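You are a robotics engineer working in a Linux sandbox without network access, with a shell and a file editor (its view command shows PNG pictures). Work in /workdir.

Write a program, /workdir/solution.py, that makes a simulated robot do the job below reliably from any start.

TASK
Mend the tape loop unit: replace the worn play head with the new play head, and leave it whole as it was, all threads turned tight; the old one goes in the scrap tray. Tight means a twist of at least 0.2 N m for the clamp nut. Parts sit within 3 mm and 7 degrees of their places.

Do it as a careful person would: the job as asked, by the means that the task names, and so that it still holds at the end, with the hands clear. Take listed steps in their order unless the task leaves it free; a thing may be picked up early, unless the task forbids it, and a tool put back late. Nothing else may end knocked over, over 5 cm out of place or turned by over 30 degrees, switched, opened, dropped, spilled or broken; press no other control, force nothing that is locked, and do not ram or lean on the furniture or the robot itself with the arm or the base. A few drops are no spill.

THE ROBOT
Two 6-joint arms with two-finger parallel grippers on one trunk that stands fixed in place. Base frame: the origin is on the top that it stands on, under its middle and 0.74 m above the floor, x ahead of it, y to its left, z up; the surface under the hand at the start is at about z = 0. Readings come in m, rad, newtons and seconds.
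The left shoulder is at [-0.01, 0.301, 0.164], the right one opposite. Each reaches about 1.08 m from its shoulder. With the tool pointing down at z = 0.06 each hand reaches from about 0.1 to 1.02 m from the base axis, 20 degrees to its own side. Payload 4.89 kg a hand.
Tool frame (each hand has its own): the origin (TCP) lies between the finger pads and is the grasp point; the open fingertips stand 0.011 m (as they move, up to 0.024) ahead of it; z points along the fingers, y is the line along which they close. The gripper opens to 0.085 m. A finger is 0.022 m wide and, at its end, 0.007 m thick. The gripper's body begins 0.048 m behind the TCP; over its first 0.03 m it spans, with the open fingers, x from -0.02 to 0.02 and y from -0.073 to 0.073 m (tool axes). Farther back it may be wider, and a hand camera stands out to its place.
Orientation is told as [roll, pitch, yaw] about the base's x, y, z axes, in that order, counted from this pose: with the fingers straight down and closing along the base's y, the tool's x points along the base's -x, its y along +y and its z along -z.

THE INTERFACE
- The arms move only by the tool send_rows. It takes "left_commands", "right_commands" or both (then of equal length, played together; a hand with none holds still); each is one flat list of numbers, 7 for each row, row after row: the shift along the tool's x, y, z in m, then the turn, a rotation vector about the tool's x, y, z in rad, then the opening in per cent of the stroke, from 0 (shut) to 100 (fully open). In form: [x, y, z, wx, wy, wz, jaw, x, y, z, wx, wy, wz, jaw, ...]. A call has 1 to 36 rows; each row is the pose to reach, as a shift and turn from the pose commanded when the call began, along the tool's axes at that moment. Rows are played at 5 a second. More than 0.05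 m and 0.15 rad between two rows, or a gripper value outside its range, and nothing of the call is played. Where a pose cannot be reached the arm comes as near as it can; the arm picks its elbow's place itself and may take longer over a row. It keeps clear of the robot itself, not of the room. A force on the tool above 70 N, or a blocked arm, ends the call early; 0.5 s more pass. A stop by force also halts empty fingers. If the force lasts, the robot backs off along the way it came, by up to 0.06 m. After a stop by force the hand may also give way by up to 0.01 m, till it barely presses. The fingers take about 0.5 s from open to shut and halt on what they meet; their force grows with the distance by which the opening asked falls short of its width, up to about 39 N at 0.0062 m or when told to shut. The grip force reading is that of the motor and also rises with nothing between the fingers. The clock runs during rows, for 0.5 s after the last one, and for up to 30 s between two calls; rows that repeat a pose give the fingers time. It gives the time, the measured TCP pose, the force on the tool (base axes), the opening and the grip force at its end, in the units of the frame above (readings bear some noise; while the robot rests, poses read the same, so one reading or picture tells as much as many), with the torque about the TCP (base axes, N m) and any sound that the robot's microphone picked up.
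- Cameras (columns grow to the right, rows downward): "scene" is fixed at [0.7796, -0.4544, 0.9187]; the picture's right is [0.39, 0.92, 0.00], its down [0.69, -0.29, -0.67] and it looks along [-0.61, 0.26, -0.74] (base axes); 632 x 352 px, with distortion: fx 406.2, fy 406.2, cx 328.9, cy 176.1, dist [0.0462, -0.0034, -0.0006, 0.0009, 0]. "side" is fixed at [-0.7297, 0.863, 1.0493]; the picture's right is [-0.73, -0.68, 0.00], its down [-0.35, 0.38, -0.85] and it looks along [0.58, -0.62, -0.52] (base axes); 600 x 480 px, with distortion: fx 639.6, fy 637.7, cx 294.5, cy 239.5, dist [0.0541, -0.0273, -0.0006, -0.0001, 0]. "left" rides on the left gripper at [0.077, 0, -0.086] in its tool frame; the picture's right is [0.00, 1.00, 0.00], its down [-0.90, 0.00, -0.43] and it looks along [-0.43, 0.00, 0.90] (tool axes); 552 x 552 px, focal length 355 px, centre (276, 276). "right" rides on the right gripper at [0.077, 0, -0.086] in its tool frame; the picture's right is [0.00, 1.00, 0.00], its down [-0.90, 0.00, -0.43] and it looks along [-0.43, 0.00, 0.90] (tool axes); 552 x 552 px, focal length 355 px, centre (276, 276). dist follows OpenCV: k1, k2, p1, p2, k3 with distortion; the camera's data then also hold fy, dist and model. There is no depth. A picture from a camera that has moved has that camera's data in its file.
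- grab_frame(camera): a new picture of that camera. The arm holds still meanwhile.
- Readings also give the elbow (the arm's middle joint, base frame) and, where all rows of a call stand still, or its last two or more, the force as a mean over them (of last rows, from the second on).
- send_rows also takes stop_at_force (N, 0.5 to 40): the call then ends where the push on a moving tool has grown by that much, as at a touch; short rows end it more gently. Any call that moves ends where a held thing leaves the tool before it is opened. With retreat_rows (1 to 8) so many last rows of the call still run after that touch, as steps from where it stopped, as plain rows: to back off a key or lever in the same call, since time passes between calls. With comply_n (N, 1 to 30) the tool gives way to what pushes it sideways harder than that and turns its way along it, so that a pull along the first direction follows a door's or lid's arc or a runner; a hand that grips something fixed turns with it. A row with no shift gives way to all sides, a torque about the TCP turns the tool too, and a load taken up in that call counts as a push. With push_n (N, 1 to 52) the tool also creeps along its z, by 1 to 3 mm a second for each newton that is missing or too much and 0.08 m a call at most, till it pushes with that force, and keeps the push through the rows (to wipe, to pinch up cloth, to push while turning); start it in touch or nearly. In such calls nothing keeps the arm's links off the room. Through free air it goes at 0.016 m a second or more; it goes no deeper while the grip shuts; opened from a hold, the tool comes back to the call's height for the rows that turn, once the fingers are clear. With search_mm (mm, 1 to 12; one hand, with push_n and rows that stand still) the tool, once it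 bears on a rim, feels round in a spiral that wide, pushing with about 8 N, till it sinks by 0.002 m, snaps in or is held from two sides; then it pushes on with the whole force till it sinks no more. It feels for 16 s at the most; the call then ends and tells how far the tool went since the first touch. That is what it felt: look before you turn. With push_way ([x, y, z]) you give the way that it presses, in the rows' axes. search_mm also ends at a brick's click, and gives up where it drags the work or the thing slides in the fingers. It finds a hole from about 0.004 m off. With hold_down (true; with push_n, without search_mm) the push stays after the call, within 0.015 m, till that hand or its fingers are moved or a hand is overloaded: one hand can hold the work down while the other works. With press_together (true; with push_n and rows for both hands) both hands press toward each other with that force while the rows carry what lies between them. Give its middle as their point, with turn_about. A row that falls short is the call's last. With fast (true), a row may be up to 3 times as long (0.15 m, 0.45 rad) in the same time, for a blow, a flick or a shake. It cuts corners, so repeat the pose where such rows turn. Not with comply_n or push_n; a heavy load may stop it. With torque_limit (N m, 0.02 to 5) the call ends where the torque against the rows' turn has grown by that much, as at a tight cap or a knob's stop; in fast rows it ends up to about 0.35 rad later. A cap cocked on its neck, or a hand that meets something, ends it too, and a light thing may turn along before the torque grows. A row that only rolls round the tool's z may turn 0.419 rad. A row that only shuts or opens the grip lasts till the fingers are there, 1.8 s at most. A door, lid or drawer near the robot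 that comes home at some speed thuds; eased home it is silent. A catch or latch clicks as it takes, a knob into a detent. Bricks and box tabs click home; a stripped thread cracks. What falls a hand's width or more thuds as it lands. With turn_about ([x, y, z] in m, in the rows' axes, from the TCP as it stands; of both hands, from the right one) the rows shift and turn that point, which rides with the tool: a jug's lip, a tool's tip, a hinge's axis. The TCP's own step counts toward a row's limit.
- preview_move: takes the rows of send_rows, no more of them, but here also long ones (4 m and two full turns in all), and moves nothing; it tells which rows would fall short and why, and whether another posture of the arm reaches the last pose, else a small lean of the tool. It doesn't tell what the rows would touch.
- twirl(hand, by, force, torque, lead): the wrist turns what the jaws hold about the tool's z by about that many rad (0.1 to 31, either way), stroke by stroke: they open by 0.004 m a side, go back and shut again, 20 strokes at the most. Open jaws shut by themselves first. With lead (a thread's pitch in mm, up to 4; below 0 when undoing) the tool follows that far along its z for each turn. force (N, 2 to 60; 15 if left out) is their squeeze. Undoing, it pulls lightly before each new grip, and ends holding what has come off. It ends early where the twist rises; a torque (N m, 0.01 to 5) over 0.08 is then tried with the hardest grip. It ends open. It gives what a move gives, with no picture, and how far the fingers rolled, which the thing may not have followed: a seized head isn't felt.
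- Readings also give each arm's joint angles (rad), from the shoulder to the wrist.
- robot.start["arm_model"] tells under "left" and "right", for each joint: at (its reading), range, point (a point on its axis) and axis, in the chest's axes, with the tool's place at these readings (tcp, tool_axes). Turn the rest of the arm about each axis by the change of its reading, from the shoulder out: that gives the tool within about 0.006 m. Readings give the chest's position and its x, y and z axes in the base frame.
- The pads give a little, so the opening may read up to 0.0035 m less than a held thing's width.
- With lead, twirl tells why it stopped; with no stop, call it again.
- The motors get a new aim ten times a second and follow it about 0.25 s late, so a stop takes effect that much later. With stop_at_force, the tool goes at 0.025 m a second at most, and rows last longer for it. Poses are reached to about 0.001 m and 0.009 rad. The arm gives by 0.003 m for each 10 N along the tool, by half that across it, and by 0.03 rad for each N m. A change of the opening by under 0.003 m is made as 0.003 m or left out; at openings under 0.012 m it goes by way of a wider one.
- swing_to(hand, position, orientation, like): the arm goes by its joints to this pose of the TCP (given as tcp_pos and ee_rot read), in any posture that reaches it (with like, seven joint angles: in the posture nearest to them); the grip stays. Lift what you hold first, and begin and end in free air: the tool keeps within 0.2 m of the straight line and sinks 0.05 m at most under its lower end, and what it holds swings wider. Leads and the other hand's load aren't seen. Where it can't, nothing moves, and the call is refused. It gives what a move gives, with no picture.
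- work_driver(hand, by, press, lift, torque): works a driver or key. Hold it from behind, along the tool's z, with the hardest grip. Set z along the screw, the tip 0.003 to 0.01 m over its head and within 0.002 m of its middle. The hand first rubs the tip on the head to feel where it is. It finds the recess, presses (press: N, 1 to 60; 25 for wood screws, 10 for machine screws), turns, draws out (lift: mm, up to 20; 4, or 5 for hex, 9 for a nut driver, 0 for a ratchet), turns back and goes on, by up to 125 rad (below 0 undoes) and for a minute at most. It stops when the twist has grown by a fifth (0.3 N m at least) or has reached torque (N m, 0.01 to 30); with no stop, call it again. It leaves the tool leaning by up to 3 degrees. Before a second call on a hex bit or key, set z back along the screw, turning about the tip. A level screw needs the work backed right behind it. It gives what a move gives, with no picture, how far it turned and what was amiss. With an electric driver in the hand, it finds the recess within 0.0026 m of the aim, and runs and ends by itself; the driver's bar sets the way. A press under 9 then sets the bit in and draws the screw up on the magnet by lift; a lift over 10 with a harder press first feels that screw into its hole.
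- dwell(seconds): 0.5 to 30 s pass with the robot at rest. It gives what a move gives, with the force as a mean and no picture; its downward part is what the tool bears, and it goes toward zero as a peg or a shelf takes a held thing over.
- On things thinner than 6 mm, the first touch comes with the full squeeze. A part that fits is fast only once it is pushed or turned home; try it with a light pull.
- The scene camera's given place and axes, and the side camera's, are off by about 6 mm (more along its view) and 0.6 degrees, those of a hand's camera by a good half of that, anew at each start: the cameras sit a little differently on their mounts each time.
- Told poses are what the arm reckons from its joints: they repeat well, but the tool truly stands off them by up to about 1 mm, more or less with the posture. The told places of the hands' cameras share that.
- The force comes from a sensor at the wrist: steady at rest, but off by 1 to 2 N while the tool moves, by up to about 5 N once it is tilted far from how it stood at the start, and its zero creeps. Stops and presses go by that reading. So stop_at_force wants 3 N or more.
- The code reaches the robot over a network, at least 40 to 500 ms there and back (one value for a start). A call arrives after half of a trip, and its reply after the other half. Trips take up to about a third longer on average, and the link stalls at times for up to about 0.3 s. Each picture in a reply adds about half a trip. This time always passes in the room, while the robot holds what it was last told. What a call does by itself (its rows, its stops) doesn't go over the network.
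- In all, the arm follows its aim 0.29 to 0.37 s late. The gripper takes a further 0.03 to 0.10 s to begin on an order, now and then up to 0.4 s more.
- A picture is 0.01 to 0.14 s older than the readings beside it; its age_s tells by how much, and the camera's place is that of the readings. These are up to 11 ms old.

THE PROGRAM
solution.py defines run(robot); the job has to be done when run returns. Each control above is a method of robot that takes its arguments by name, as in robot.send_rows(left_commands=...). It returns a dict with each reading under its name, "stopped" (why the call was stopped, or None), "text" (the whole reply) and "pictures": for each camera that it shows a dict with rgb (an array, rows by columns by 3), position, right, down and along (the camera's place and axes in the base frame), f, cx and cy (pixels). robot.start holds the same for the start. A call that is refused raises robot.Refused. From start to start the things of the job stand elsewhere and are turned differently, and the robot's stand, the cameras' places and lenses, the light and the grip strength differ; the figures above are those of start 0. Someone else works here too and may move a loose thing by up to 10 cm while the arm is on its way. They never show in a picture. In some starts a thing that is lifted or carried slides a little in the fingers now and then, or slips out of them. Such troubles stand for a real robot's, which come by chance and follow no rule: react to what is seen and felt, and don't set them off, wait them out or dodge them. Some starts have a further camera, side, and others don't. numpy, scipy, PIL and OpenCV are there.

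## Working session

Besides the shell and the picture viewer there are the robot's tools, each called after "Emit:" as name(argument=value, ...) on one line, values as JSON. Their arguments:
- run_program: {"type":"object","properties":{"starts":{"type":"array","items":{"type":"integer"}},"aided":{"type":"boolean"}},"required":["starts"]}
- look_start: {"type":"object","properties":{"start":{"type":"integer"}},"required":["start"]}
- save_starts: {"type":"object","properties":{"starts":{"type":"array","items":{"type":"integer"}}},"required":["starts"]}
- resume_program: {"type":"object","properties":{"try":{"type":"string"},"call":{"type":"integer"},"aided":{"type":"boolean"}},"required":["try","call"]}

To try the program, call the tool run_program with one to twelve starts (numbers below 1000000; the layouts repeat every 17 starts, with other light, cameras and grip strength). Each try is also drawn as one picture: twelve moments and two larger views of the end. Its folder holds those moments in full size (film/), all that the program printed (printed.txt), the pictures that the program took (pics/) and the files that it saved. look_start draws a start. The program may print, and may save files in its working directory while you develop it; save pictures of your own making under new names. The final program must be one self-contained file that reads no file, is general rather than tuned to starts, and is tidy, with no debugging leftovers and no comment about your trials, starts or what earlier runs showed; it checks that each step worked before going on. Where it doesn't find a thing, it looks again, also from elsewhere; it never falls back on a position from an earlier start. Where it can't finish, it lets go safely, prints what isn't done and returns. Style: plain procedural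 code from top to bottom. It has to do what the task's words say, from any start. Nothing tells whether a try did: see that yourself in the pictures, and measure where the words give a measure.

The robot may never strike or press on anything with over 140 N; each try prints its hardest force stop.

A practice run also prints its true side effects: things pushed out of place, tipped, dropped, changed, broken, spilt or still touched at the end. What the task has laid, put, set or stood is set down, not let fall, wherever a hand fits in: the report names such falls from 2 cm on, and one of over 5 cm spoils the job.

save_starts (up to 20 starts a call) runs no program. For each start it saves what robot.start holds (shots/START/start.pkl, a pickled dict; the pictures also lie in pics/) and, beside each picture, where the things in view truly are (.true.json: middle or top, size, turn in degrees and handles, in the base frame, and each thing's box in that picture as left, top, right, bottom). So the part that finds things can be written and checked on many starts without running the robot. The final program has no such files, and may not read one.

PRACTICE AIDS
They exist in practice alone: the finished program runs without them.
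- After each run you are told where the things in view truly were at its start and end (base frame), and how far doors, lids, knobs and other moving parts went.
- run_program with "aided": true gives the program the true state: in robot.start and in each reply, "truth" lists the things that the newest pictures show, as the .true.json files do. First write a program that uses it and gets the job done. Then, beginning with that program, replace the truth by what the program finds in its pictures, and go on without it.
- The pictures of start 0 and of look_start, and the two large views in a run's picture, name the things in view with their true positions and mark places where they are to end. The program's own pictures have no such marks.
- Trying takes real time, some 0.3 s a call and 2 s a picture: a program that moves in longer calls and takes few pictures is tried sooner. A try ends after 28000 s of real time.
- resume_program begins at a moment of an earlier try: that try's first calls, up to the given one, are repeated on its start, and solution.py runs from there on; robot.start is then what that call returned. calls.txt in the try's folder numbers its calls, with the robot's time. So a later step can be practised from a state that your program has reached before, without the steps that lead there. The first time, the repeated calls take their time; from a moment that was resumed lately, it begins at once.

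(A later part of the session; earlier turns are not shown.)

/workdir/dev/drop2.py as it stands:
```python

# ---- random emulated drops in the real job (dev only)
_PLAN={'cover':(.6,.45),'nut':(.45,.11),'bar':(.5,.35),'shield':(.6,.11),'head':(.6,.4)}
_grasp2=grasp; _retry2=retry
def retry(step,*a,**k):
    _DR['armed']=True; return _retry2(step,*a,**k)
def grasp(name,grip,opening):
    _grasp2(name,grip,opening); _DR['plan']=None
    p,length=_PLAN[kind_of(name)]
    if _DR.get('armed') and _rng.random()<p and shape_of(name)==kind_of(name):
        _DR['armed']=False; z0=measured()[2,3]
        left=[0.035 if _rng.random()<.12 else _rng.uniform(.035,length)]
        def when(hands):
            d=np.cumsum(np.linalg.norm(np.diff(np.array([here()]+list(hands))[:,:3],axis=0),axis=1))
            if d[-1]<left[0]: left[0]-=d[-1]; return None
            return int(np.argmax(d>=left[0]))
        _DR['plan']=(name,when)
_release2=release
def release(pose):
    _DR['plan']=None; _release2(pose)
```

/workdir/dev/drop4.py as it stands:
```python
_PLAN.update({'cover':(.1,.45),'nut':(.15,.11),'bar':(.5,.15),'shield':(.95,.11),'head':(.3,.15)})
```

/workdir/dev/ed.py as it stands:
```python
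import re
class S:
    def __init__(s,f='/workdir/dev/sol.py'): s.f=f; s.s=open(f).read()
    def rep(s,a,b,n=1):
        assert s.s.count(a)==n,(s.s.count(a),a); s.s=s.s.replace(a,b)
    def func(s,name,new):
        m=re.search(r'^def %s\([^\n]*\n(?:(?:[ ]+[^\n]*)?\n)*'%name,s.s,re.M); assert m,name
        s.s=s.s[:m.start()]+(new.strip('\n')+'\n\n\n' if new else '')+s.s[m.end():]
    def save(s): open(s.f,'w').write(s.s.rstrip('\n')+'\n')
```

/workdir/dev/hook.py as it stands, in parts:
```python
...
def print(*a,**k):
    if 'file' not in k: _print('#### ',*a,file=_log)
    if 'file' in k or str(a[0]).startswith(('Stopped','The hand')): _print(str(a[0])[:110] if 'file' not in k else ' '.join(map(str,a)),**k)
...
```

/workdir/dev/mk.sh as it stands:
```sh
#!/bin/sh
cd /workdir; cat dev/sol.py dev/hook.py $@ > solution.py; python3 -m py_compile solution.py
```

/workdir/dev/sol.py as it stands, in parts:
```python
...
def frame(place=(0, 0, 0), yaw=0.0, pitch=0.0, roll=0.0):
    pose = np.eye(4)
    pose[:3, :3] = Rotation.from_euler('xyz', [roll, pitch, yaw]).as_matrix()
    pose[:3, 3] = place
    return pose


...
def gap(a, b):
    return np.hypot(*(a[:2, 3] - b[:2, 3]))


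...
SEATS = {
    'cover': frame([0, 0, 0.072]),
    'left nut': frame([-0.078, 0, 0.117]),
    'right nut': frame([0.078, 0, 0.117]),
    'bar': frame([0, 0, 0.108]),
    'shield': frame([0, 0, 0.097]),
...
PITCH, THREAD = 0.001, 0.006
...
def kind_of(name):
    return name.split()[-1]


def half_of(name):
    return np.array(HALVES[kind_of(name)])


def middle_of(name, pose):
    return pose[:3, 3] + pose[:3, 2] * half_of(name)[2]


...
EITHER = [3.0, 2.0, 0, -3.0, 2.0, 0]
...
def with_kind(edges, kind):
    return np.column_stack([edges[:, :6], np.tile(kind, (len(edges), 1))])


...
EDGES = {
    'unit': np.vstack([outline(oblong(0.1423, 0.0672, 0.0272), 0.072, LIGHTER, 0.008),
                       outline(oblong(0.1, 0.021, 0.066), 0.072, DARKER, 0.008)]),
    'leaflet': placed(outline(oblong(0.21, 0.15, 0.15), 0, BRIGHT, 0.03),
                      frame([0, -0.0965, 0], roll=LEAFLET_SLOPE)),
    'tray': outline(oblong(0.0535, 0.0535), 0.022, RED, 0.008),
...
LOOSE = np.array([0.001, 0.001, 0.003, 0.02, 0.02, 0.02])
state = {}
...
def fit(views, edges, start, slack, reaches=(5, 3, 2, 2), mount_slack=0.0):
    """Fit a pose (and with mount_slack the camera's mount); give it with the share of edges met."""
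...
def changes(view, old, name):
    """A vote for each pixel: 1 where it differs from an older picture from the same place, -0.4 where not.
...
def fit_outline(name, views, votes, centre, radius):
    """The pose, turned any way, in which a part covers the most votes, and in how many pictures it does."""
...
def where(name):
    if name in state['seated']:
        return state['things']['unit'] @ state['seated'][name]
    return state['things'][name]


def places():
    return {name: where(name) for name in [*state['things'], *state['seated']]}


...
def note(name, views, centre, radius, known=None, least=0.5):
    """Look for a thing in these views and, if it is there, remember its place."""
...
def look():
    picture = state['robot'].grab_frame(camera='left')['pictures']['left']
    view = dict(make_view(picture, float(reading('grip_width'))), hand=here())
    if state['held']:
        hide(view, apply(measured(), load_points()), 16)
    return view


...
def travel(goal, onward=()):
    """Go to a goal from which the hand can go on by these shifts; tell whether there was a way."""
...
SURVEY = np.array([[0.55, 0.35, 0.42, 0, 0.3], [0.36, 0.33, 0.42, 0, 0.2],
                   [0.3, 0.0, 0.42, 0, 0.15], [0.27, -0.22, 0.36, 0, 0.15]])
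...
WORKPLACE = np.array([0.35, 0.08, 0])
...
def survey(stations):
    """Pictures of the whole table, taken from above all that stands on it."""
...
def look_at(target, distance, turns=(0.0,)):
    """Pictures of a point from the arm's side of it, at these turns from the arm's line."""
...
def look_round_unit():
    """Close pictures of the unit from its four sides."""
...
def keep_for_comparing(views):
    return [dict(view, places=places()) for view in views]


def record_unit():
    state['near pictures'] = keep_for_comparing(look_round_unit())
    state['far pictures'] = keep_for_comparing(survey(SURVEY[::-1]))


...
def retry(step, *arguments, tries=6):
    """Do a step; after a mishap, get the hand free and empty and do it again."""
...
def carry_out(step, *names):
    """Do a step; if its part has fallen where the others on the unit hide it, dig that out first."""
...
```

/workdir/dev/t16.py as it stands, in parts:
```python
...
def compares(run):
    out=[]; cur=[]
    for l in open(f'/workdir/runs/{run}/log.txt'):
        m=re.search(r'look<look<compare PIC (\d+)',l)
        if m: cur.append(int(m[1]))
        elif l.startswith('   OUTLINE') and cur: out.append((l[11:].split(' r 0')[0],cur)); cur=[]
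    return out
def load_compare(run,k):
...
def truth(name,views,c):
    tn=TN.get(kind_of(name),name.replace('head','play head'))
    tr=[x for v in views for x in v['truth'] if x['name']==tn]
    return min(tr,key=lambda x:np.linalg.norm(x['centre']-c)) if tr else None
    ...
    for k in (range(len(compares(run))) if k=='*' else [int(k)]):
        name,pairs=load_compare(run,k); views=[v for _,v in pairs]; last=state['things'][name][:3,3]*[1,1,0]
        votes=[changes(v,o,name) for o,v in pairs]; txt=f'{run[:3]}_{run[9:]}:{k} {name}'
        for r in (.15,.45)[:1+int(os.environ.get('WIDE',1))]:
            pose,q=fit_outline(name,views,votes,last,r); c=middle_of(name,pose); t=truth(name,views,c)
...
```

```bash
cd /workdir/dev; cat > e41.py <<'E'
from ed import S
s=S()
s.rep('''    """The pose, turned any way, in which a part covers the most votes, and in how many pictures it does."""
''','''    """The pose under `centre` in which a part covers the most votes, and in how many pictures it does."""
''')
s.rep("""        likely = (np.ptp(lows[..., 2], axis=1) < 0.14) & (lows[..., 2].max(1) < 0.2)
""","""        likely = (np.ptp(lows[..., 2], axis=1) < 0.14) & (lows[..., 2].max(1) < 0.2) & (places[:, 2] < centre[2])
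""")
s.rep("""    places = random.uniform([-radius, -radius, 0], [radius, radius, 0.18], (300000, 3)) + centre * [1, 1, 0]
""","""    places = centre + random.uniform([-radius, -radius, -centre[2]], [radius, radius, 0], (300000, 3))
""")
s.func('compare','''
def compare(name):
    """Find a part by what has changed since the pictures that were kept; tell whether that is sure."""
    views, votes, last = [], [], frame(middle_of(name, where(name)))
    for old in state['near pictures'] + state['far pictures']:
        if travel(old['hand']):
            views.append(look())
            votes.append(changes(views[-1], old, name))
    if not views:
        return False
    pose, quality = fit_outline(name, views, votes, last[:3, 3] + [0, 0, 0.025], 0.2)
    if quality < 0.6:
        far_pose, far_quality = fit_outline(name, views, votes, WORKPLACE + [0, 0, 0.18], 0.5)
        if far_quality > 1:
            pose, quality = far_pose, far_quality
    home = SEATS[name] @ frame([0, 0, THREAD * ('nut' in name)])
    middle, seat = middle_of(name, pose), where('unit') @ home
    if quality > 1:
        at_home = np.linalg.norm((middle - middle_of(name, seat)) * [1, 1, 0.5]) < 0.006
    else:
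        # Little has changed, so it may have fallen back to where it was.
        former = state['near pictures'][0]['places'].get(name, seat)
        if (gap(former, seat) > 0.02 and gap(former, last) < 0.1
                and note(name, look_at(former[:3, 3], 0.22, (0, 0.9)), former[:3, 3], 0.02, least=0.6)):
            return True
        away, edges = gap(seat, last), with_kind(EDGES[kind_of(name)], EITHER)
        at_home = (away < 0.03 and quality < 0.4) or (away < 0.06 and fit(views, edges, seat, LOOSE)[1] > 0.4)
    if at_home:
        state['seated'][name], state['shapes'][name] = home, kind_of(name)
        del state['things'][name]
        state['strayed'].discard(name)
        return True
    if quality < 0.4:
        return False
    if 'nut' in name:
        pose = pose @ frame(yaw=-np.arctan2(pose[2, 0], pose[2, 1]))
    state['things'][name], state['shapes'][name] = pose, 'tilted'
    close = look_at(middle, 0.22, (0, 0.9, -0.9))
    return note(name, close, middle, 0.015 + 0.35 * half_of(name)[0], least=0.52) or quality > 1
''')
s.rep("compare(name, last))","compare(name))")
s.rep("""            state['stood'] = where(name)[:3, 3]
            state['lost'].add(name)
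""","""            state['stood'], state['upset'] = where(name)[:3, 3], True
            state['lost'].add(name)
""")
s.rep("""def record_unit():
    state['near pictures'] = keep_for_comparing(look_round_unit())
    state['far pictures'] = keep_for_comparing(survey(SURVEY[::-1]))
""","""def record_unit():
    state['near pictures'] = keep_for_comparing(look_round_unit())
    state['far pictures'] = keep_for_comparing(survey(SURVEY[::-1]))
    state['upset'] = False
""")
s.rep("""            carry_out(*steps[0][1:])
            steps.pop(0)
""","""            carry_out(*steps[0][1:])
            steps.pop(0)
            # What has fallen may have shifted other things too.
            if state['upset']:
                retry(record_unit)
""")
s.rep("snapped=False, stood","snapped=False, upset=False, stood")
s.save()
E
python3 e41.py; grep -n "upset=False" sol.py | awk '{print length($0)}'; grep -n "OUTLINE\|DROP" ../runs/046_start236/log.txt ../runs/046_start237/log.txt | cut -c1-150 | grep -A1 DROP; python3 - <<'E'
from t16 import compares
for r in ('046_start233','046_start236','046_start237'): print(r,[(k,c[0]) for k,c in enumerate(compares(r))][:9])
E
```

```text
130
../runs/046_start236/log.txt:174:   DROP bar at [-75.0, 46.0, 148.0]
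../runs/046_start236/log.txt:195:   OUTLINE bar r 0.2 q 4.88 [223.0, 186.0, 87.0] tilt 17 ERR [0.0, -1.0, 5.0] tilt 177 6.0s
--
../runs/046_start236/log.txt:290:   DROP shield at [-0.0, 66.0, 135.0]
../runs/046_start236/log.txt:311:   OUTLINE shield r 0.2 q 6.00 [265.0, 126.0, 87.0] tilt 4  4.6s
../runs/046_start236/log.txt:382:   DROP new head at [-192.0, 184.0, 72.0]
../runs/046_start236/log.txt:404:   OUTLINE new head r 0.2 q 1.99 [362.0, 348.0, 16.0] tilt 78  2.8s
../runs/046_start236/log.txt:449:   DROP shield at [-1.0, 55.0, 141.0]
../runs/046_start236/log.txt:470:   OUTLINE shield r 0.2 q -0.03 [277.0, 127.0, 89.0] tilt 9  4.5s
--
../runs/046_start237/log.txt:147:   DROP left nut at [-97.0, 53.0, 140.0]
../runs/046_start237/log.txt:168:   OUTLINE left nut r 0.2 q 3.18 [251.0, 145.0, 84.0] tilt 49 ERR [1.0, -0.0, -4.0] tilt 0 3.3s
--
../runs/046_start237/log.txt:418:   DROP worn head at [44.0, 45.0, 158.0]
../runs/046_start237/log.txt:439:   OUTLINE worn head r 0.2 q 5.08 [230.0, -1.0, 88.0] tilt 54  3.5s
../runs/046_start237/log.txt:470:   DROP new head at [-207.0, 85.0, 81.0]
../runs/046_start237/log.txt:491:   OUTLINE new head r 0.2 q 1.94 [298.0, 272.0, 17.0] tilt 85 ERR [3.0, 1.0, 2.0] tilt 0 3.0s
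../runs/046_start237/log.txt:554:   DROP shield at [-0.0, 50.0, 134.0]
../runs/046_start237/log.txt:575:   OUTLINE shield r 0.2 q -0.00 [433.0, -127.0, 180.0] tilt 84 ERR [168.0, -175.0, 93.0] tilt 0 3.4s
046_start233 [(0, 'shield'), (1, 'shield'), (2, 'worn head'), (3, 'new head'), (4, 'new head'), (5, 'new head'), (6, 'new head'), (7, 'new head'), (8, 'new head')]
046_start236 [(0, 'bar'), (1, 'bar'), (2, 'shield'), (3, 'new head'), (4, 'shield')]
046_start237 [(0, 'new head'), (1, 'left nut'), (2, 'left nut'), (3, 'left nut'), (4, 'left nut'), (5, 'worn head'), (6, 'new head'), (7, 'shield'), (8, 'shield')]
```

```bash
cd /workdir/dev; grep -n "FIND bar" -B1 ../runs/046_start236/log.txt ../runs/046_start239/log.txt | cut -c1-170; cat show.py | head -30
```

```text
../runs/046_start236/log.txt-201-217 look<look<look_at PIC 37
../runs/046_start236/log.txt:202:   FIND bar r 0.046 q 0.00 bar [0.0, 0.0, 0.0] -0.0 ERR [-223.0, -187.0] -20.0 tilt 177 0.2s
--
../runs/046_start236/log.txt-232-257 look<look<look_at PIC 48
../runs/046_start236/log.txt:233:   FIND bar r 0.046 q 0.00 bar [0.0, 0.0, 0.0] -0.0 ERR [-216.0, -219.0] -20.0 tilt 176 0.3s
--
../runs/046_start236/log.txt-254-282 look<look<look_at PIC 50
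../runs/046_start236/log.txt:255:   FIND bar r 0.13 q 0.98 bar [364.6, 370.4, 0.0] 0.1  0.3s
--
../runs/046_start236/log.txt-257-285 look<look<confirm PIC 51
../runs/046_start236/log.txt:258:   FIND bar r 0.11 q 1.00 bar [364.5, 370.4, 0.0] 0.1  0.1s
--
../runs/046_start236/log.txt-261-288 look<look<confirm PIC 52
../runs/046_start236/log.txt:262:   FIND bar r 0.11 q 1.00 bar [364.5, 370.4, 0.0] 0.1  0.1s
--
../runs/046_start239/log.txt-876-970 look<look<confirm PIC 157
../runs/046_start239/log.txt:877:   FIND bar r 0.11 q 1.03 bar [364.9, 489.4, 0.0] 0.1 ERR [-1.1, -0.6] 0.1 tilt 0 0.1s
--
../runs/046_start239/log.txt-911-1012 look<look<look_at PIC 168
../runs/046_start239/log.txt:912:   FIND bar r 0.046 q 0.99 bar [346.4, 470.9, 0.0] -45.9 ERR [-1.6, -1.1] 0.1 tilt 0 0.2s
--
../runs/046_start239/log.txt-914-1015 look<look<confirm PIC 169
../runs/046_start239/log.txt:915:   FIND bar r 0.11 q 1.02 bar [346.7, 471.3, 0.0] -45.9 ERR [-1.3, -0.7] 0.1 tilt 0 0.1s
--
../runs/046_start239/log.txt-918-1018 look<look<confirm PIC 170
../runs/046_start239/log.txt:919:   FIND bar r 0.11 q 1.03 bar [346.8, 471.2, 0.0] -45.9 ERR [-1.2, -0.8] 0.1 tilt 0 0.1s
# show.py run:pics ... plain pictures
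from tu import *
ims=[]; S=int(os.environ.get('SZ',400))
for a in sys.argv[1:]:
    r,ns=a.split(':'); r=r.replace('_','_start')
    for n in ns.split(','):
        im=cv2.imread('/workdir/runs/%s/v%03d.png'%(r,int(n)))[::-1,::-1]; im=np.ascontiguousarray(cv2.resize((255*(im/255)**.7).astype(np.uint8),(S,S),interpolation=cv2.INTER_AREA))
        cv2.putText(im,r+' '+n,(3,14),0,.5,(255,255,0),1); ims.append(im)
sheet(ims,int(os.environ.get('C',3)))
```

```bash
cd /workdir/dev; SZ=552 C=2 python3 show.py 046_236:50,51 046_239:168,169
```

```text
(no output)
```

View /workdir/tmp/m.png

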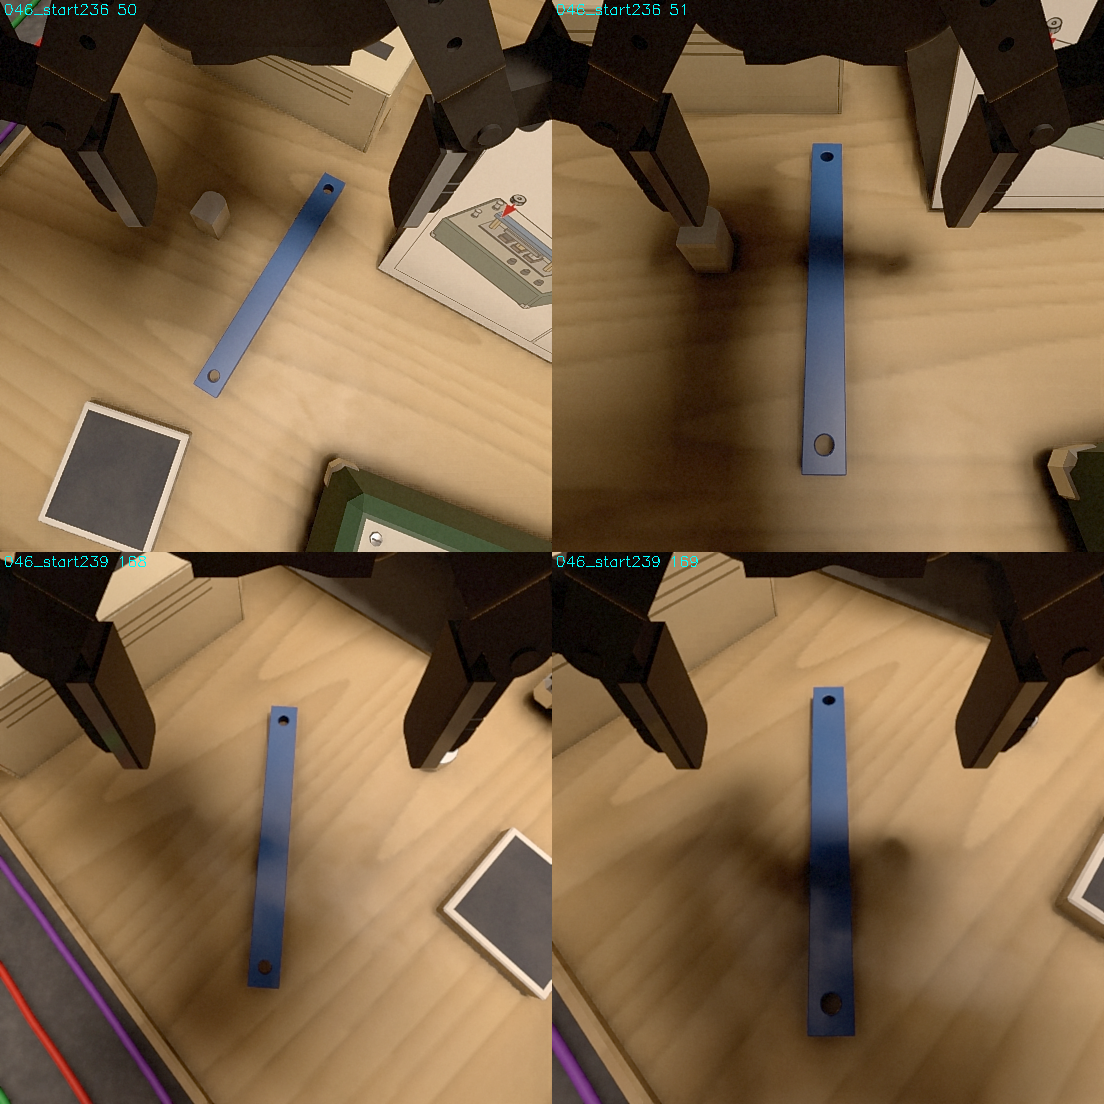

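```bash
cd /workdir/dev; python3 - <<'E'
from ed import S
s=S()
s.rep("""    state.update(robot=robot, reply=robot.start, mount=np.eye(4), wood=np.zeros(3), held=None,
                 bare=np.zeros((1, 1), bool), snapped=False, upset=False, stood=np.zeros(3), random=np.random.default_rng(0),
                 things={}, shapes={}, lost=set(), strayed=set(), wedged=set(), tried=[],
""","""    state.update(robot=robot, reply=robot.start, mount=np.eye(4), wood=np.zeros(3), held=None,
                 bare=np.zeros((1, 1), bool), stood=np.zeros(3), random=np.random.default_rng(0),
                 snapped=False, upset=False, things={}, shapes={}, lost=set(), strayed=set(), wedged=set(), tried=[],
""")
s.save()
E
cat > t32.py <<'E'
from t16 import *
for a in sys.argv[1:]:
    run,k=a.split(':'); run=run.replace('_','_start')
    for k in (range(len(compares(run))) if k=='*' else [int(k)]):
        name,pairs=load_compare(run,k); views=[v for _,v in pairs]; last=middle_of(name,where(name))
        votes=[changes(v,o,name) for o,v in pairs]
        pose,q=fit_outline(name,views,votes,last+[0,0,.025],.2); c=middle_of(name,pose); t=truth(name,views,c)
        print(run,k,name,'from',(last*1000).round(),'q %.2f'%q,(c*1000).round(),t and ((c-t['centre'])*1000).round(),flush=True)
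E
python3 t32.py 046_233:3 046_235:0 046_235:3 046_234:0 046_234:2 046_238:* 046_240:*; python3 res2.py 046_236 4 "retry(refit,'shield')"
```

```text
046_start233 3 new head from [307. 288.  67.] q 4.94 [268.  67.  91.] [ -69. -254.   82.]
046_start235 0 new head from [320. 309.  36.] q 1.67 [272. 330.  12.] [ 3. -3.  3.]
046_start235 3 worn head from [206.  26. 132.] q 2.46 [161.  60.  98.] [2. 3. 4.]
046_start234 0 new head from [243. 354.  54.] q 1.43 [227. 322.  27.] [ 2.  2. -0.]
046_start234 2 shield from [193. -44.  82.] q 4.44 [195. -48.  83.] [-1.  1.  1.]
046_start238 0 cover from [264. 172. 109.] q 2.92 [333. 191.  37.] [ 5.  2. 11.]
046_start238 1 bar from [204. -84. 151.] q -0.00 [183. -40. 141.] [-1. 68. 28.]
046_start238 2 shield from [ 250. -105.  103.] q 5.64 [ 239. -106.   88.] [ 1. -1.  1.]
046_start238 3 shield from [ 184. -109.  126.] q 4.81 [ 219. -107.   85.] [0. 0. 2.]
046_start238 4 shield from [ 228. -227.   82.] q 4.38 [ 229. -230.   83.] [0. 1. 1.]
046_start240 0 new head from [301. 376.  36.] q 1.61 [271. 362.  13.] [ 1.  1. -2.]
046_start240 1 new head from [380. 310.  36.] q 2.22 [347. 312.  13.] [ 1. -2.  4.]
046_start240 2 left nut from [249. 155. 104.] q 4.09 [224. 163.  89.] [-0. -0.  1.]
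046_start240 3 shield from [232.  97. 102.] q 5.38 [228.  97.  87.] [ 1. -1.  0.]
046_start240 4 new head from [300. 218.  69.] q 2.96 [323. 243.  20.] [ 2.  0. -4.]
046_start240 5 shield from [177.  98. 127.] q 4.54 [202.  98.  83.] [-1.  0. -0.]
046_start240 6 shield from [198. -22.  82.] q 4.45 [197. -24.  84.] [-0. -0.  2.]
046_start240 7 bar from [301. 276.  77.] q 2.09 [300. 281.   7.] [-5. -4.  2.]
resume 046_start236 call 503 shield
```

```bash
cd /workdir/dev; sed -i 's/last\[:3, 3\] + \[0, 0, 0.025\]/last[:3, 3] + [0, 0, 0.015]/' sol.py; sed -i 's/\[0,0,.025\]/[0,0,.015]/' t32.py; python3 t32.py 046_233:3; python3 res2.py 046_236 4 "retry(refit,'shield')"
```

```text
046_start233 3 new head from [307. 288.  67.] q 3.92 [301.  70.  82.] [ -36. -251.   73.]
resume 046_start236 call 503 shield
```

Emit:
resume_program(try="046_start236", call=503, aided=true)

```text
start 236: the program ran to its end; ended at 945 s after 56 calls; force stops 0; side effects: none; picture: runs/047_start236/film.png
truly, at the start (base frame, m): tape loop unit middle [0.225, 0.116, 0.066], turned -79.0 degrees; new play head middle [0.261, 0.415, 0.009], turned 97.0 degrees; head cover middle [0.213, 0.113, 0.105], turned -79.0 degrees; echo scrap top [0.264, -0.169, 0.004], turned -92.0 degrees; echo leaflet middle [0.506, 0.101, 0.133], turned -90.0 degrees; purple mini plug middle [0.549, 0.607, 0.014], turned -90.0 degrees; red mini plug middle [0.549, 0.639, 0.014], turned -90.0 degrees; green mini plug middle [0.549, 0.671, 0.014], turned -90.0 degrees; purple mini lead middle [0.395, 0.607, 0.011]; orange mini plug middle [0.549, 0.703, 0.014], turned -90.0 degrees; red mini lead middle [0.395, 0.639, 0.011]; green mini lead middle [0.395, 0.671, 0.011]
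truly, at the end (base frame, m):
```

```bash
cd /workdir; grep -v "PIC\|survey\|compare<\|look_at" runs/047_start236/log.txt | cut -c1-200 | head -40; cd dev; WIDE=0 python3 - <<'E'
import re
s=open('t16.py').read().replace("last=state['things'][name][:3,3]*[1,1,0]","last=middle_of(name,where(name))+[0,0,.015]").replace("(.15,.45)","(.2,.45)").replace("r==.15","r==.2")
open('t16.py','w').write(s)
E
WIDE=0 python3 t16.py 046_233:3
```

```text
504 t865 _run_code<_run_module_as_main 0 {'seconds': 0.5} [221.6, 68.6, 226.8] [0.1, 1.76] F [0.1, 0.0, 0.0] T -0.02 w 85.3  
==== STEP refit shield t 864.9
   OUTLINE shield r 0.2 q -0.00 [217.0, 57.0, 142.0] tilt 85  4.2s
   OUTLINE shield r 0.5 q -0.00 [-221.0, 357.0, 16.0] tilt 76  2.5s
   FIND shield r 0.02 q 0.79 shield [275.8, 127.3, 81.5] -78.4  0.1s
536 t913 travel<go_over<approach 16  [275.5, 128.0, 157.1] [0.0, -1.37] F [0.1, 0.2, 0.4] T -0.01 w 85.3  
   FIND shield r 0.008 q 0.87 shield [275.8, 127.2, 81.5] -78.1 ERR [-0.2, 0.2] -0.1 tilt 0 0.0s
538 t915 move<line_up<lies_upside_down 2  [275.7, 126.5, 157.1] [0.0, -1.36] F [-0.1, 0.1, 0.2] T -0.01 w 0.0  
539 t919 move<lies_upside_down<lies_upside_down 16 {'stop_at_force': 3} [275.8, 127.3, 115.9] [0.0, -1.36] F [0.2, 0.1, 1.2] T -0.01 w 0.0  stopped in row 16 (left hand): the force on the tool changed
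540 t921 move<rise<lies_upside_down 4  [275.7, 127.5, 152.1] [0.0, -1.36] F [-0.2, 0.1, 0.0] T -0.03 w 0.0  
   PROBE shield False/t0
542 t922 travel<go_over<approach 4  [275.7, 127.3, 157.2] [0.0, -1.36] F [-0.7, 0.1, 0.0] T -0.03 w 85.3  
   FIND shield r 0.008 q 0.88 shield [275.8, 127.3, 81.5] -78.1 ERR [-0.2, 0.3] -0.1 tilt 0 0.0s
544 t924 move<line_up<grasp 2  [275.6, 127.3, 157.2] [0.0, -1.36] F [-0.5, 0.0, -0.3] T -0.03 w 45.1  
545 t927 move<grasp<take 11 {'stop_at_force': 6} [276.0, 127.2, 106.4] [0.0, -1.37] F [0.1, -0.1, 0.7] T -0.02 w 45.1  
546 t928 set_opening<grasp<take 1  [276.2, 127.2, 106.4] [0.0, -1.37] F [-0.1, 0.1, 0.7] T -0.01 w 28.9  
547 t930 set_opening<take<fit_in 1  [276.2, 127.2, 106.4] [0.0, -1.37] F [0.0, 0.1, 0.6] T -0.01 w 28.9 IH [-0.0, -0.0, -0.0] y0 t0 
548 t931 move<rise<take 5  [275.4, 127.5, 134.2] [0.0, -1.37] F [0.2, 0.3, -0.1] T -0.02 w 28.9 IH [-1.0, -0.0, 1.0] y0 t0 
550 t934 travel<bring_over<fit_in 8  [212.0, 113.5, 145.7] [0.0, -1.38] F [0.0, 0.1, 0.2] T -0.02 w 28.9 IH [-1.0, -0.0, 0.0] y0 t0 
   FIT check_load q 0.80 [-0.1, 0.3, -0.1, -0.3, 0.0, -0.2]
552 t935 move<line_up<fit_in 2  [212.1, 113.5, 145.7] [0.0, -1.38] F [-0.2, 0.1, -0.1] T -0.01 w 28.9 IH [-1.0, -0.0, 0.0] y0 t0 
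553 t938 move<fit_in<refit 11 {'stop_at_force': 4} [212.2, 113.4, 122.3] [0.0, -1.38] F [0.1, -0.1, 1.4] T -0.01 w 28.9 IH [-1.0, -0.0, -0.0] y0 t0 stopped in row 10 (left hand): the force on the tool
554 t940 push<refit 6 {'push_n': 12} [212.2, 113.3, 122.2] [-0.0, -1.38] F [-1.3, 1.6, 12.0] T -0.02 w 28.9 IH [-0.0, -0.0, 1.0] y0 t0 
555 t941 move<push<refit 1  [212.2, 113.3, 122.2] [-0.0, -1.38] F [0.3, 0.0, 1.3] T 0.0 w 28.9 IH [-0.0, -0.0, -0.0] y0 t0 
556 t942 set_opening<release<refit 1  [212.1, 113.3, 122.2] [-0.0, -1.38] F [0.1, 0.2, 0.7] T -0.01 w 37.3  
557 t944 move<rise<release 3  [211.9, 114.1, 154.0] [-0.0, -1.38] F [0.0, 0.0, 0.3] T -0.03 w 37.3  
558 t945 set_opening<refit 1  [211.8, 114.1, 153.9] [-0.0, -1.38] F [-0.2, 0.0, 0.2] T -0.02 w 85.3  
   FIND unit r 0.11 q 0.91 unit [212.4, 114.3, 0.0] -79.0 ERR [0.2, 0.6] 0.0 tilt 0 0.1s
==== END t 945.1 mount [-0.6, 2.4, -7.2, -2.3, -3.3, -3.3]
046_233:3 new head | q 3.92 tilt 66 [ -36. -251.   73.] 90
```

View /workdir/tmp/m.png

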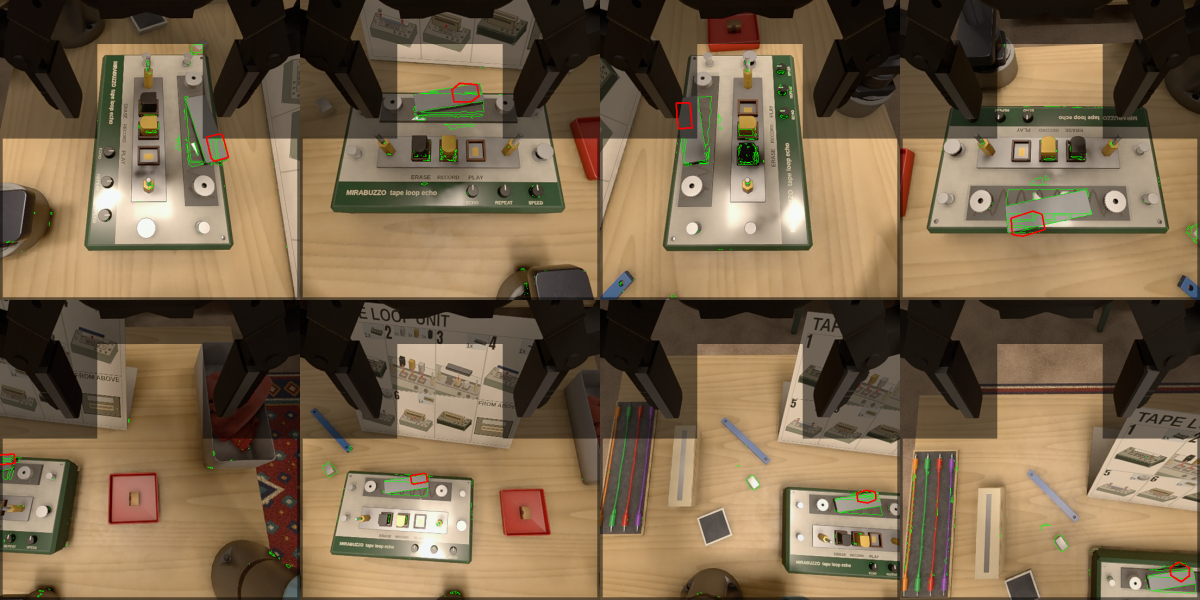

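```bash
cd /workdir; for d in 031_start210 040_start213 040_start214 040_start224; do grep -B3 "####.*slipped" runs/$d/log.txt | cut -c1-175; done; echo "_PLAN.update({'cover':(.4,.45),'nut':(.4,.11),'bar':(.4,.35),'shield':(.5,.11),'head':(.4,.4)})" > dev/drop4.py; sh dev/mk.sh dev/drop.py dev/drop2.py dev/drop4.py
```

```text
374 t672 set_opening<take<fit_in 1  [294.0, 141.9, 107.5] [0.0, -0.96] F [-0.5, -0.5, 0.2] T -0.01 w 24.7 IH [-1.0, 1.0, -0.0] y0 t0 
375 t673 move<rise<take 3  [293.9, 141.9, 122.8] [0.0, -0.96] F [-0.7, -0.1, -0.8] T -0.04 w 24.7 IH [-1.0, 1.0, 0.0] y0 t0 
377 t676 travel<bring_over<fit_in 14  [236.2, 152.6, 174.1] [0.0, -0.24] F [-0.5, -0.2, -0.4] T -0.01 w 22.9 IH [-24.0, 4.0, 76.0] y0 t0 stopped in row 13 (left hand): the hel
####  Trying again, as the left nut slipped out of the fingers.
--
441 t780 set_opening<take<fit_in 1  [366.2, 354.9, 25.7] [0.0, -0.79] F [-0.3, -0.1, 0.4] T -0.01 w 24.7 IH [0.0, -0.0, -1.0] y0 t0 
442 t781 move<rise<take 3  [365.9, 354.8, 41.3] [0.0, -0.79] F [-0.8, -0.1, -0.6] T -0.03 w 24.7 IH [-0.0, 0.0, 0.0] y0 t0 
444 t784 travel<bring_over<fit_in 33  [316.0, 308.3, 42.0] [0.0, -0.54] F [-0.3, -0.1, 0.2] T -0.02 w 22.1 IH [-5.0, 23.0, 16.0] y0 t0 stopped in row 10 (left hand): the held 
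####  Trying again, as the left nut slipped out of the fingers.
271 t616 set_opening<grasp<take 1  [380.6, 354.5, 25.7] [-0.0, -0.0] F [0.3, -0.3, 0.7] T -0.01 w 18.1  
272 t618 set_opening<take<fit_in 1  [380.5, 354.4, 25.7] [-0.0, -0.0] F [-0.1, -0.7, -0.1] T 0.02 w 18.1 IH [1.0, -0.0, -1.0] y0 t0 
273 t620 move<rise<take 3  [380.5, 354.4, 40.2] [-0.0, -0.0] F [0.2, -0.5, 0.1] T -0.03 w 15.9 IH [1.0, 6.0, 14.0] y-3 t0 stopped in row 3 (left hand): the held thing left the
####  Trying again, as the bar slipped out of the fingers.
62 t103 move<rise<take 14  [192.7, 91.6, 192.1] [0.0, -1.87] F [0.6, 0.1, -0.3] T 0.0 w 37.6 IH [-0.0, 1.0, 74.0] y-1 t0 stopped in row 11 (left hand): the held thing left the
####  Trying again, as a move ended early: stopped in row 11 (left hand): the held thing left the tool; the commanded pose is now the measured one.
63 t104 move<rise<empty_hand 3  [192.9, 91.7, 212.2] [0.0, -1.87] F [-0.4, -0.1, 0.0] T 0.0 w 0.0 IH [-0.0, 1.0, 94.0] y-1 t0 
####  Trying again, as the cover slipped out of the fingers.
141 t273 move<take<remove 7  [141.7, 130.1, 164.8] [-0.0, 2.04] F [0.8, 0.2, -0.8] T -0.02 w 24.7 IH [0.0, -0.0, 0.0] y0 t0 
142 t274 move<rise<take 2  [141.6, 130.2, 173.3] [-0.0, 2.04] F [0.7, -0.2, -0.6] T -0.01 w 24.7 IH [0.0, -0.0, 1.0] y0 t0 
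144 t277 travel<bring_over<lay_down 25  [191.4, 138.2, 153.7] [0.0, 1.66] F [0.8, 0.2, 0.1] T 0.01 w 22.4 IH [17.0, 42.0, 45.0] y0 t90 stopped in row 8 (left hand): the held t
####  Trying again, as the left nut slipped out of the fingers.
```

Emit:
run_program(starts=[241,242,243,244,245,246,247,248,249,250], aided=true)

```text
start 241: the program ran to its end; ended at 1883 s after 1055 calls; force stops 0; side effects: none; picture: runs/048_start241/film.png
truly, at the start (base frame, m): tape loop unit middle [0.157, 0.052, 0.066], turned -88.0 degrees; new play head middle [0.236, 0.359, 0.009], turned 158.0 degrees; head cover middle [0.145, 0.052, 0.105], turned -88.0 degrees; echo scrap top [0.217, -0.296, 0.004], turned -84.0 degrees; echo leaflet middle [0.466, -0.059, 0.133], turned -84.0 degrees; purple mini plug middle [0.549, 0.507, 0.014], turned -90.0 degrees; red kids t-shirt middle [0.452, -0.518, 0.044], its own corners (two of the hem, then the upper outer ends) [[0.446, -0.458, 0.01], [0.46, -0.519, 0.006], [0.349, -0.561, 0.005], [0.534, -0.471, 0.005]], the middle of its top edge [0.422, -0.563, 0.009], 16% lying open
truly, at the end (base frame, m): tape loop unit middle [0.157, 0.052, 0.066], turned -88.0 degrees; new play head middle [0.147, 0.016, 0.091], turned -88.0 degrees; head cover middle [0.145, 0.052, 0.105], turned 92.0 degrees; worn play head middle [0.214, -0.296, 0.019], turned 6.0 degrees; echo scrap top [0.217, -0.296, 0.004], turned -84.0 degrees; spare head pad middle [0.214, 0.298, 0.006], turned -115.0 degrees; purple mini lead middle [0.395, 0.507, 0.011]

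start 242: the program ran to its end; ended at 2429 s after 1295 calls; force stops 0; side effects: none; picture: runs/048_start242/film.png
truly, at the start (base frame, m): tape loop unit middle [0.218, 0.125, 0.066], turned -86.0 degrees; new play head middle [0.273, 0.374, 0.015], turned -28.0 degrees; head cover middle [0.206, 0.124, 0.105], turned -86.0 degrees; echo scrap top [0.242, -0.211, 0.004], turned -59.0 degrees; echo leaflet middle [0.492, 0.104, 0.133], turned -96.0 degrees; purple mini plug middle [0.549, 0.607, 0.014], turned -90.0 degrees; red mini plug middle [0.549, 0.639, 0.014], turned -90.0 degrees; green mini plug middle [0.549, 0.671, 0.014], turned -90.0 degrees; purple mini lead middle [0.395, 0.607, 0.011]; red mini lead middle [0.395, 0.639, 0.011]; orange mini plug middle [0.549, 0.703, 0.014], turned -90.0 degrees
truly, at the end (base frame, m): tape loop unit middle [0.218, 0.125, 0.066], turned -86.0 degrees; new play head middle [0.209, 0.089, 0.091], turned -86.0 degrees; head cover middle [0.206, 0.124, 0.105], turned -86.0 degrees; worn play head middle [0.24, -0.209, 0.019], turned -149.0 degrees; echo scrap top [0.242, -0.211, 0.004], turned -59.0 degrees; echo leaflet middle [0.492, 0.104, 0.133], turned -96.0 degrees; spare head pad middle [0.224, 0.394, 0.006], turned -94.0 degrees

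start 243: the program ran to its end; ended at 1880 s after 1047 calls; force stops 0; side effects: none; picture: runs/048_start243/film.png
truly, at the start (base frame, m): tape loop unit middle [0.215, 0.029, 0.066], turned -108.0 degrees; new play head middle [0.279, 0.333, 0.015], turned -112.0 degrees; head cover middle [0.203, 0.033, 0.105], turned -108.0 degrees; echo scrap top [0.247, -0.288, 0.004], turned -69.0 degrees; echo leaflet middle [0.495, -0.013, 0.133], turned -98.0 degrees; red kids t-shirt middle [0.452, -0.518, 0.044], its own corners (two of the hem, then the upper outer ends) [[0.446, -0.458, 0.01], [0.46, -0.519, 0.006], [0.349, -0.561, 0.005], [0.534, -0.471, 0.005]], the middle of its top edge [0.422, -0.563, 0.009], 16% lying open; merch bin middle [0.44, -0.513, 0.043], turned -90.0 degrees
truly, at the end (base frame, m): tape loop unit middle [0.215, 0.029, 0.066], turned -108.0 degrees; new play head middle [0.193, -0.001, 0.091], turned -108.0 degrees; head cover middle [0.203, 0.033, 0.105], turned -108.0 degrees; worn play head middle [0.243, -0.292, 0.013], turned -161.0 degrees; echo scrap top [0.247, -0.288, 0.004], turned -69.0 degrees; spare head pad middle [0.233, 0.302, 0.006], turned -87.0 degrees; purple mini lead middle [0.395, 0.507, 0.011]

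start 244: the program ran to its end; ended at 1349 s after 793 calls; force stops 0; side effects: none; picture: runs/048_start244/film.png
truly, at the start (base frame, m): tape loop unit middle [0.227, 0.074, 0.066], turned -100.0 degrees; new play head middle [0.248, 0.341, 0.015], turned -122.0 degrees; head cover middle [0.215, 0.076, 0.105], turned -100.0 degrees; echo scrap top [0.256, -0.192, 0.004], turned -77.0 degrees; echo leaflet middle [0.518, 0.111, 0.133], turned -80.0 degrees; purple mini plug middle [0.548, 0.607, 0.014], turned -90.0 degrees; red kids t-shirt middle [0.452, -0.418, 0.044], its own corners (two of the hem, then the upper outer ends) [[0.446, -0.358, 0.01], [0.46, -0.419, 0.006], [0.349, -0.461, 0.005], [0.534, -0.371, 0.005]], the middle of its top edge [0.422, -0.463, 0.009], 16% lying open; red mini plug middle [0.548, 0.639, 0.014], turned -90.0 degrees; merch bin middle [0.44, -0.413, 0.043], turned -90.0 degrees; purple mini lead middle [0.395, 0.607, 0.011]; green mini plug middle [0.548, 0.671, 0.014], turned -90.0 degrees; red mini lead middle [0.395, 0.639, 0.011]; scrap tray middle [0.256, -0.192, 0.011], turned -77.0 degrees; spare head pad middle [0.236, 0.39, 0.006], turned -90.0 degrees; left lead board middle [0.395, 0.655, 0.004], turned -90.0 degrees; orange mini plug middle [0.548, 0.703, 0.014], turned -90.0 degrees
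truly, at the end (base frame, m): tape loop unit middle [0.227, 0.074, 0.066], turned -100.0 degrees; new play head middle [0.209, 0.041, 0.091], turned -100.0 degrees; head cover middle [0.215, 0.076, 0.105], turned 80.0 degrees; worn play head middle [0.256, -0.191, 0.019], turned -77.0 degrees; echo scrap top [0.256, -0.192, 0.004], turned -77.0 degrees; echo leaflet middle [0.518, 0.111, 0.133], turned -80.0 degrees; spare head pad middle [0.236, 0.39, 0.006], turned -90.0 degrees

start 245: the program ran to its end; ended at 1746 s after 917 calls; force stops 0; side effects: none; picture: runs/048_start245/film.png
truly, at the start (base frame, m): tape loop unit middle [0.172, 0.089, 0.066], turned -83.0 degrees; new play head middle [0.273, 0.403, 0.009], turned 65.0 degrees; head cover middle [0.16, 0.088, 0.105], turned -83.0 degrees; echo scrap top [0.233, -0.19, 0.004], turned -75.0 degrees; echo leaflet middle [0.464, 0.057, 0.133], turned -80.0 degrees
truly, at the end (base frame, m): tape loop unit middle [0.172, 0.089, 0.066], turned -83.0 degrees; new play head middle [0.165, 0.052, 0.091], turned -83.0 degrees; head cover middle [0.16, 0.088, 0.105], turned -83.0 degrees; worn play head middle [0.231, -0.19, 0.019], turned -75.0 degrees; echo scrap top [0.233, -0.19, 0.004], turned -75.0 degrees; spare head pad middle [0.215, 0.413, 0.006], turned -105.0 degrees; echo leaflet middle [0.464, 0.057, 0.133], turned -80.0 degrees

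start 246: the program ran to its end; ended at 2310 s after 1284 calls; force stops 0; side effects: none; picture: runs/048_start246/film.png
truly, at the start (base frame, m): tape loop unit middle [0.164, 0.074, 0.066], turned -92.0 degrees; new play head middle [0.212, 0.44, 0.015], turned -89.0 degrees; head cover middle [0.152, 0.075, 0.105], turned -92.0 degrees; echo scrap top [0.242, -0.183, 0.004], turned -97.0 degrees; echo leaflet middle [0.469, 0.064, 0.133], turned -74.0 degrees; purple mini plug middle [0.549, 0.607, 0.014], turned -90.0 degrees; red mini plug middle [0.549, 0.639, 0.014], turned -90.0 degrees; green mini plug middle [0.549, 0.671, 0.014], turned -90.0 degrees; purple mini lead middle [0.395, 0.607, 0.011]; red mini lead middle [0.395, 0.639, 0.011]; orange mini plug middle [0.549, 0.703, 0.014], turned -90.0 degrees; left lead board middle [0.395, 0.655, 0.004], turned -90.0 degrees; green mini lead middle [0.395, 0.671, 0.011]; orange mini lead middle [0.395, 0.703, 0.011]; purple mini plug middle [0.242, 0.607, 0.014], turned 90.0 degrees
truly, at the end (base frame, m): tape loop unit middle [0.163, 0.074, 0.066], turned -92.0 degrees; head cover middle [0.151, 0.074, 0.105], turned -92.0 degrees; worn play head middle [0.241, -0.182, 0.013], turned -5.0 degrees; echo scrap top [0.242, -0.183, 0.004], turned -97.0 degrees; spare head pad middle [0.23, 0.39, 0.006], turned -90.0 degrees; echo leaflet middle [0.469, 0.064, 0.133], turned -74.0 degrees

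start 247: the program ran to its end; ended at 2967 s after 1564 calls; force stops 0; side effects: none; picture: runs/048_start247/film.png
truly, at the start (base frame, m): tape loop unit middle [0.216, 0.002, 0.066], turned -82.0 degrees; new play head middle [0.237, 0.281, 0.027], turned -38.0 degrees; head cover middle [0.204, 0.0, 0.105], turned -82.0 degrees; echo scrap top [0.22, -0.356, 0.004], turned -82.0 degrees; red kids t-shirt middle [0.452, -0.568, 0.044], its own corners (two of the hem, then the upper outer ends) [[0.446, -0.508, 0.01], [0.46, -0.569, 0.006], [0.349, -0.611, 0.005], [0.534, -0.521, 0.005]], the middle of its top edge [0.422, -0.613, 0.009], 16% lying open; echo leaflet middle [0.483, -0.114, 0.133], turned -82.0 degrees; merch bin middle [0.44, -0.563, 0.043], turned -90.0 degrees
truly, at the end (base frame, m): tape loop unit middle [0.216, 0.002, 0.066], turned -82.0 degrees; new play head middle [0.209, -0.036, 0.091], turned -82.0 degrees; head cover middle [0.204, 0.0, 0.105], turned -82.0 degrees; worn play head middle [0.218, -0.355, 0.019], turned -173.0 degrees; echo scrap top [0.22, -0.356, 0.004], turned -82.0 degrees; purple mini lead middle [0.395, 0.457, 0.011]; red mini lead middle [0.395, 0.489, 0.011]; purple mini plug middle [0.242, 0.457, 0.014], turned 90.0 degrees

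start 248: the program ran to its end; ended at 1555 s after 859 calls; force stops 0; side effects: none; picture: runs/048_start248/film.png
truly, at the start (base frame, m): tape loop unit middle [0.206, 0.087, 0.066], turned -107.0 degrees; new play head middle [0.287, 0.427, 0.009], turned 105.0 degrees; head cover middle [0.194, 0.091, 0.105], turned -107.0 degrees; echo scrap top [0.263, -0.215, 0.004], turned -72.0 degrees; echo leaflet middle [0.506, 0.054, 0.133], turned -92.0 degrees; purple mini plug middle [0.549, 0.607, 0.014], turned -90.0 degrees; red mini plug middle [0.549, 0.639, 0.014], turned -90.0 degrees; green mini plug middle [0.549, 0.671, 0.014], turned -90.0 degrees; purple mini lead middle [0.395, 0.607, 0.011]; orange mini plug middle [0.549, 0.703, 0.014], turned -90.0 degrees; red mini lead middle [0.395, 0.639, 0.011]; left lead board middle [0.395, 0.655, 0.004], turned -90.0 degrees; green mini lead middle [0.395, 0.671, 0.011]
truly, at the end (base frame, m): tape loop unit middle [0.205, 0.087, 0.066], turned -107.0 degrees; head cover middle [0.194, 0.091, 0.105], turned 73.0 degrees; worn play head middle [0.261, -0.215, 0.019], turned -72.0 degrees; echo scrap top [0.263, -0.215, 0.004], turned -72.0 degrees; spare head pad middle [0.22, 0.403, 0.006], turned -86.0 degrees

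start 249: the program ran to its end; ended at 1827 s after 1218 calls; force stops 0; side effects: none; picture: runs/048_start249/film.png
truly, at the start (base frame, m): tape loop unit middle [0.198, 0.034, 0.066], turned -89.0 degrees; new play head middle [0.29, 0.335, 0.011], turned 82.0 degrees; head cover middle [0.186, 0.033, 0.105], turned -89.0 degrees; echo scrap top [0.243, -0.311, 0.004], turned -115.0 degrees; echo leaflet middle [0.493, -0.051, 0.133], turned -107.0 degrees
truly, at the end (base frame, m): tape loop unit middle [0.198, 0.034, 0.066], turned -89.0 degrees; erase head middle [0.185, 0.069, 0.091], turned -89.0 degrees; record head middle [0.186, 0.034, 0.091], turned -89.0 degrees; new play head middle [0.365, 0.295, 0.015], turned 180.0 degrees; head shield middle [0.59, 0.292, 0.015], turned -90.0 degrees; clamp bar middle [0.334, 0.235, 0.005], turned 0.0 degrees; clamp nut middle [0.251, 0.112, 0.088], turned -115.0 degrees; clamp nut middle [0.254, -0.043, 0.088], turned -35.0 degrees; head cover middle [0.379, 0.425, 0.033], turned -180.0 degrees; worn play head middle [0.187, -0.003, 0.091], turned -89.0 degrees; echo scrap top [0.243, -0.311, 0.004], turned -115.0 degrees; spare head pad middle [0.229, 0.337, 0.006], turned -96.0 degrees; purple mini lead middle [0.395, 0.507, 0.011]
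Stopped, as the hand cannot get at the shield. Not done: take off the shield; look the unit over; put the worn

start 250: the program ran to its end; ended at 2090 s after 1004 calls; force stops 0; side effects: none; picture: runs/048_start250/film.png
truly, at the start (base frame, m): tape loop unit middle [0.225, 0.099, 0.066], turned -94.0 degrees; new play head middle [0.216, 0.437, 0.027], turned 150.0 degrees; head cover middle [0.213, 0.1, 0.105], turned -94.0 degrees; echo scrap top [0.227, -0.185, 0.004], turned -89.0 degrees; echo leaflet middle [0.517, 0.029, 0.133], turned -98.0 degrees; spare head pad middle [0.231, 0.417, 0.006], turned -69.0 degrees; purple mini lead middle [0.395, 0.607, 0.011]; purple mini plug middle [0.549, 0.607, 0.014], turned -90.0 degrees; red mini lead middle [0.395, 0.639, 0.011]
truly, at the end (base frame, m): tape loop unit middle [0.225, 0.099, 0.066], turned -94.0 degrees; new play head middle [0.21, 0.064, 0.091], turned -94.0 degrees; head cover middle [0.213, 0.1, 0.105], turned -94.0 degrees; worn play head middle [0.225, -0.187, 0.019], turned -89.0 degrees; echo scrap top [0.227, -0.185, 0.004], turned -89.0 degrees; spare head pad middle [0.231, 0.417, 0.006], turned -69.0 degrees
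```

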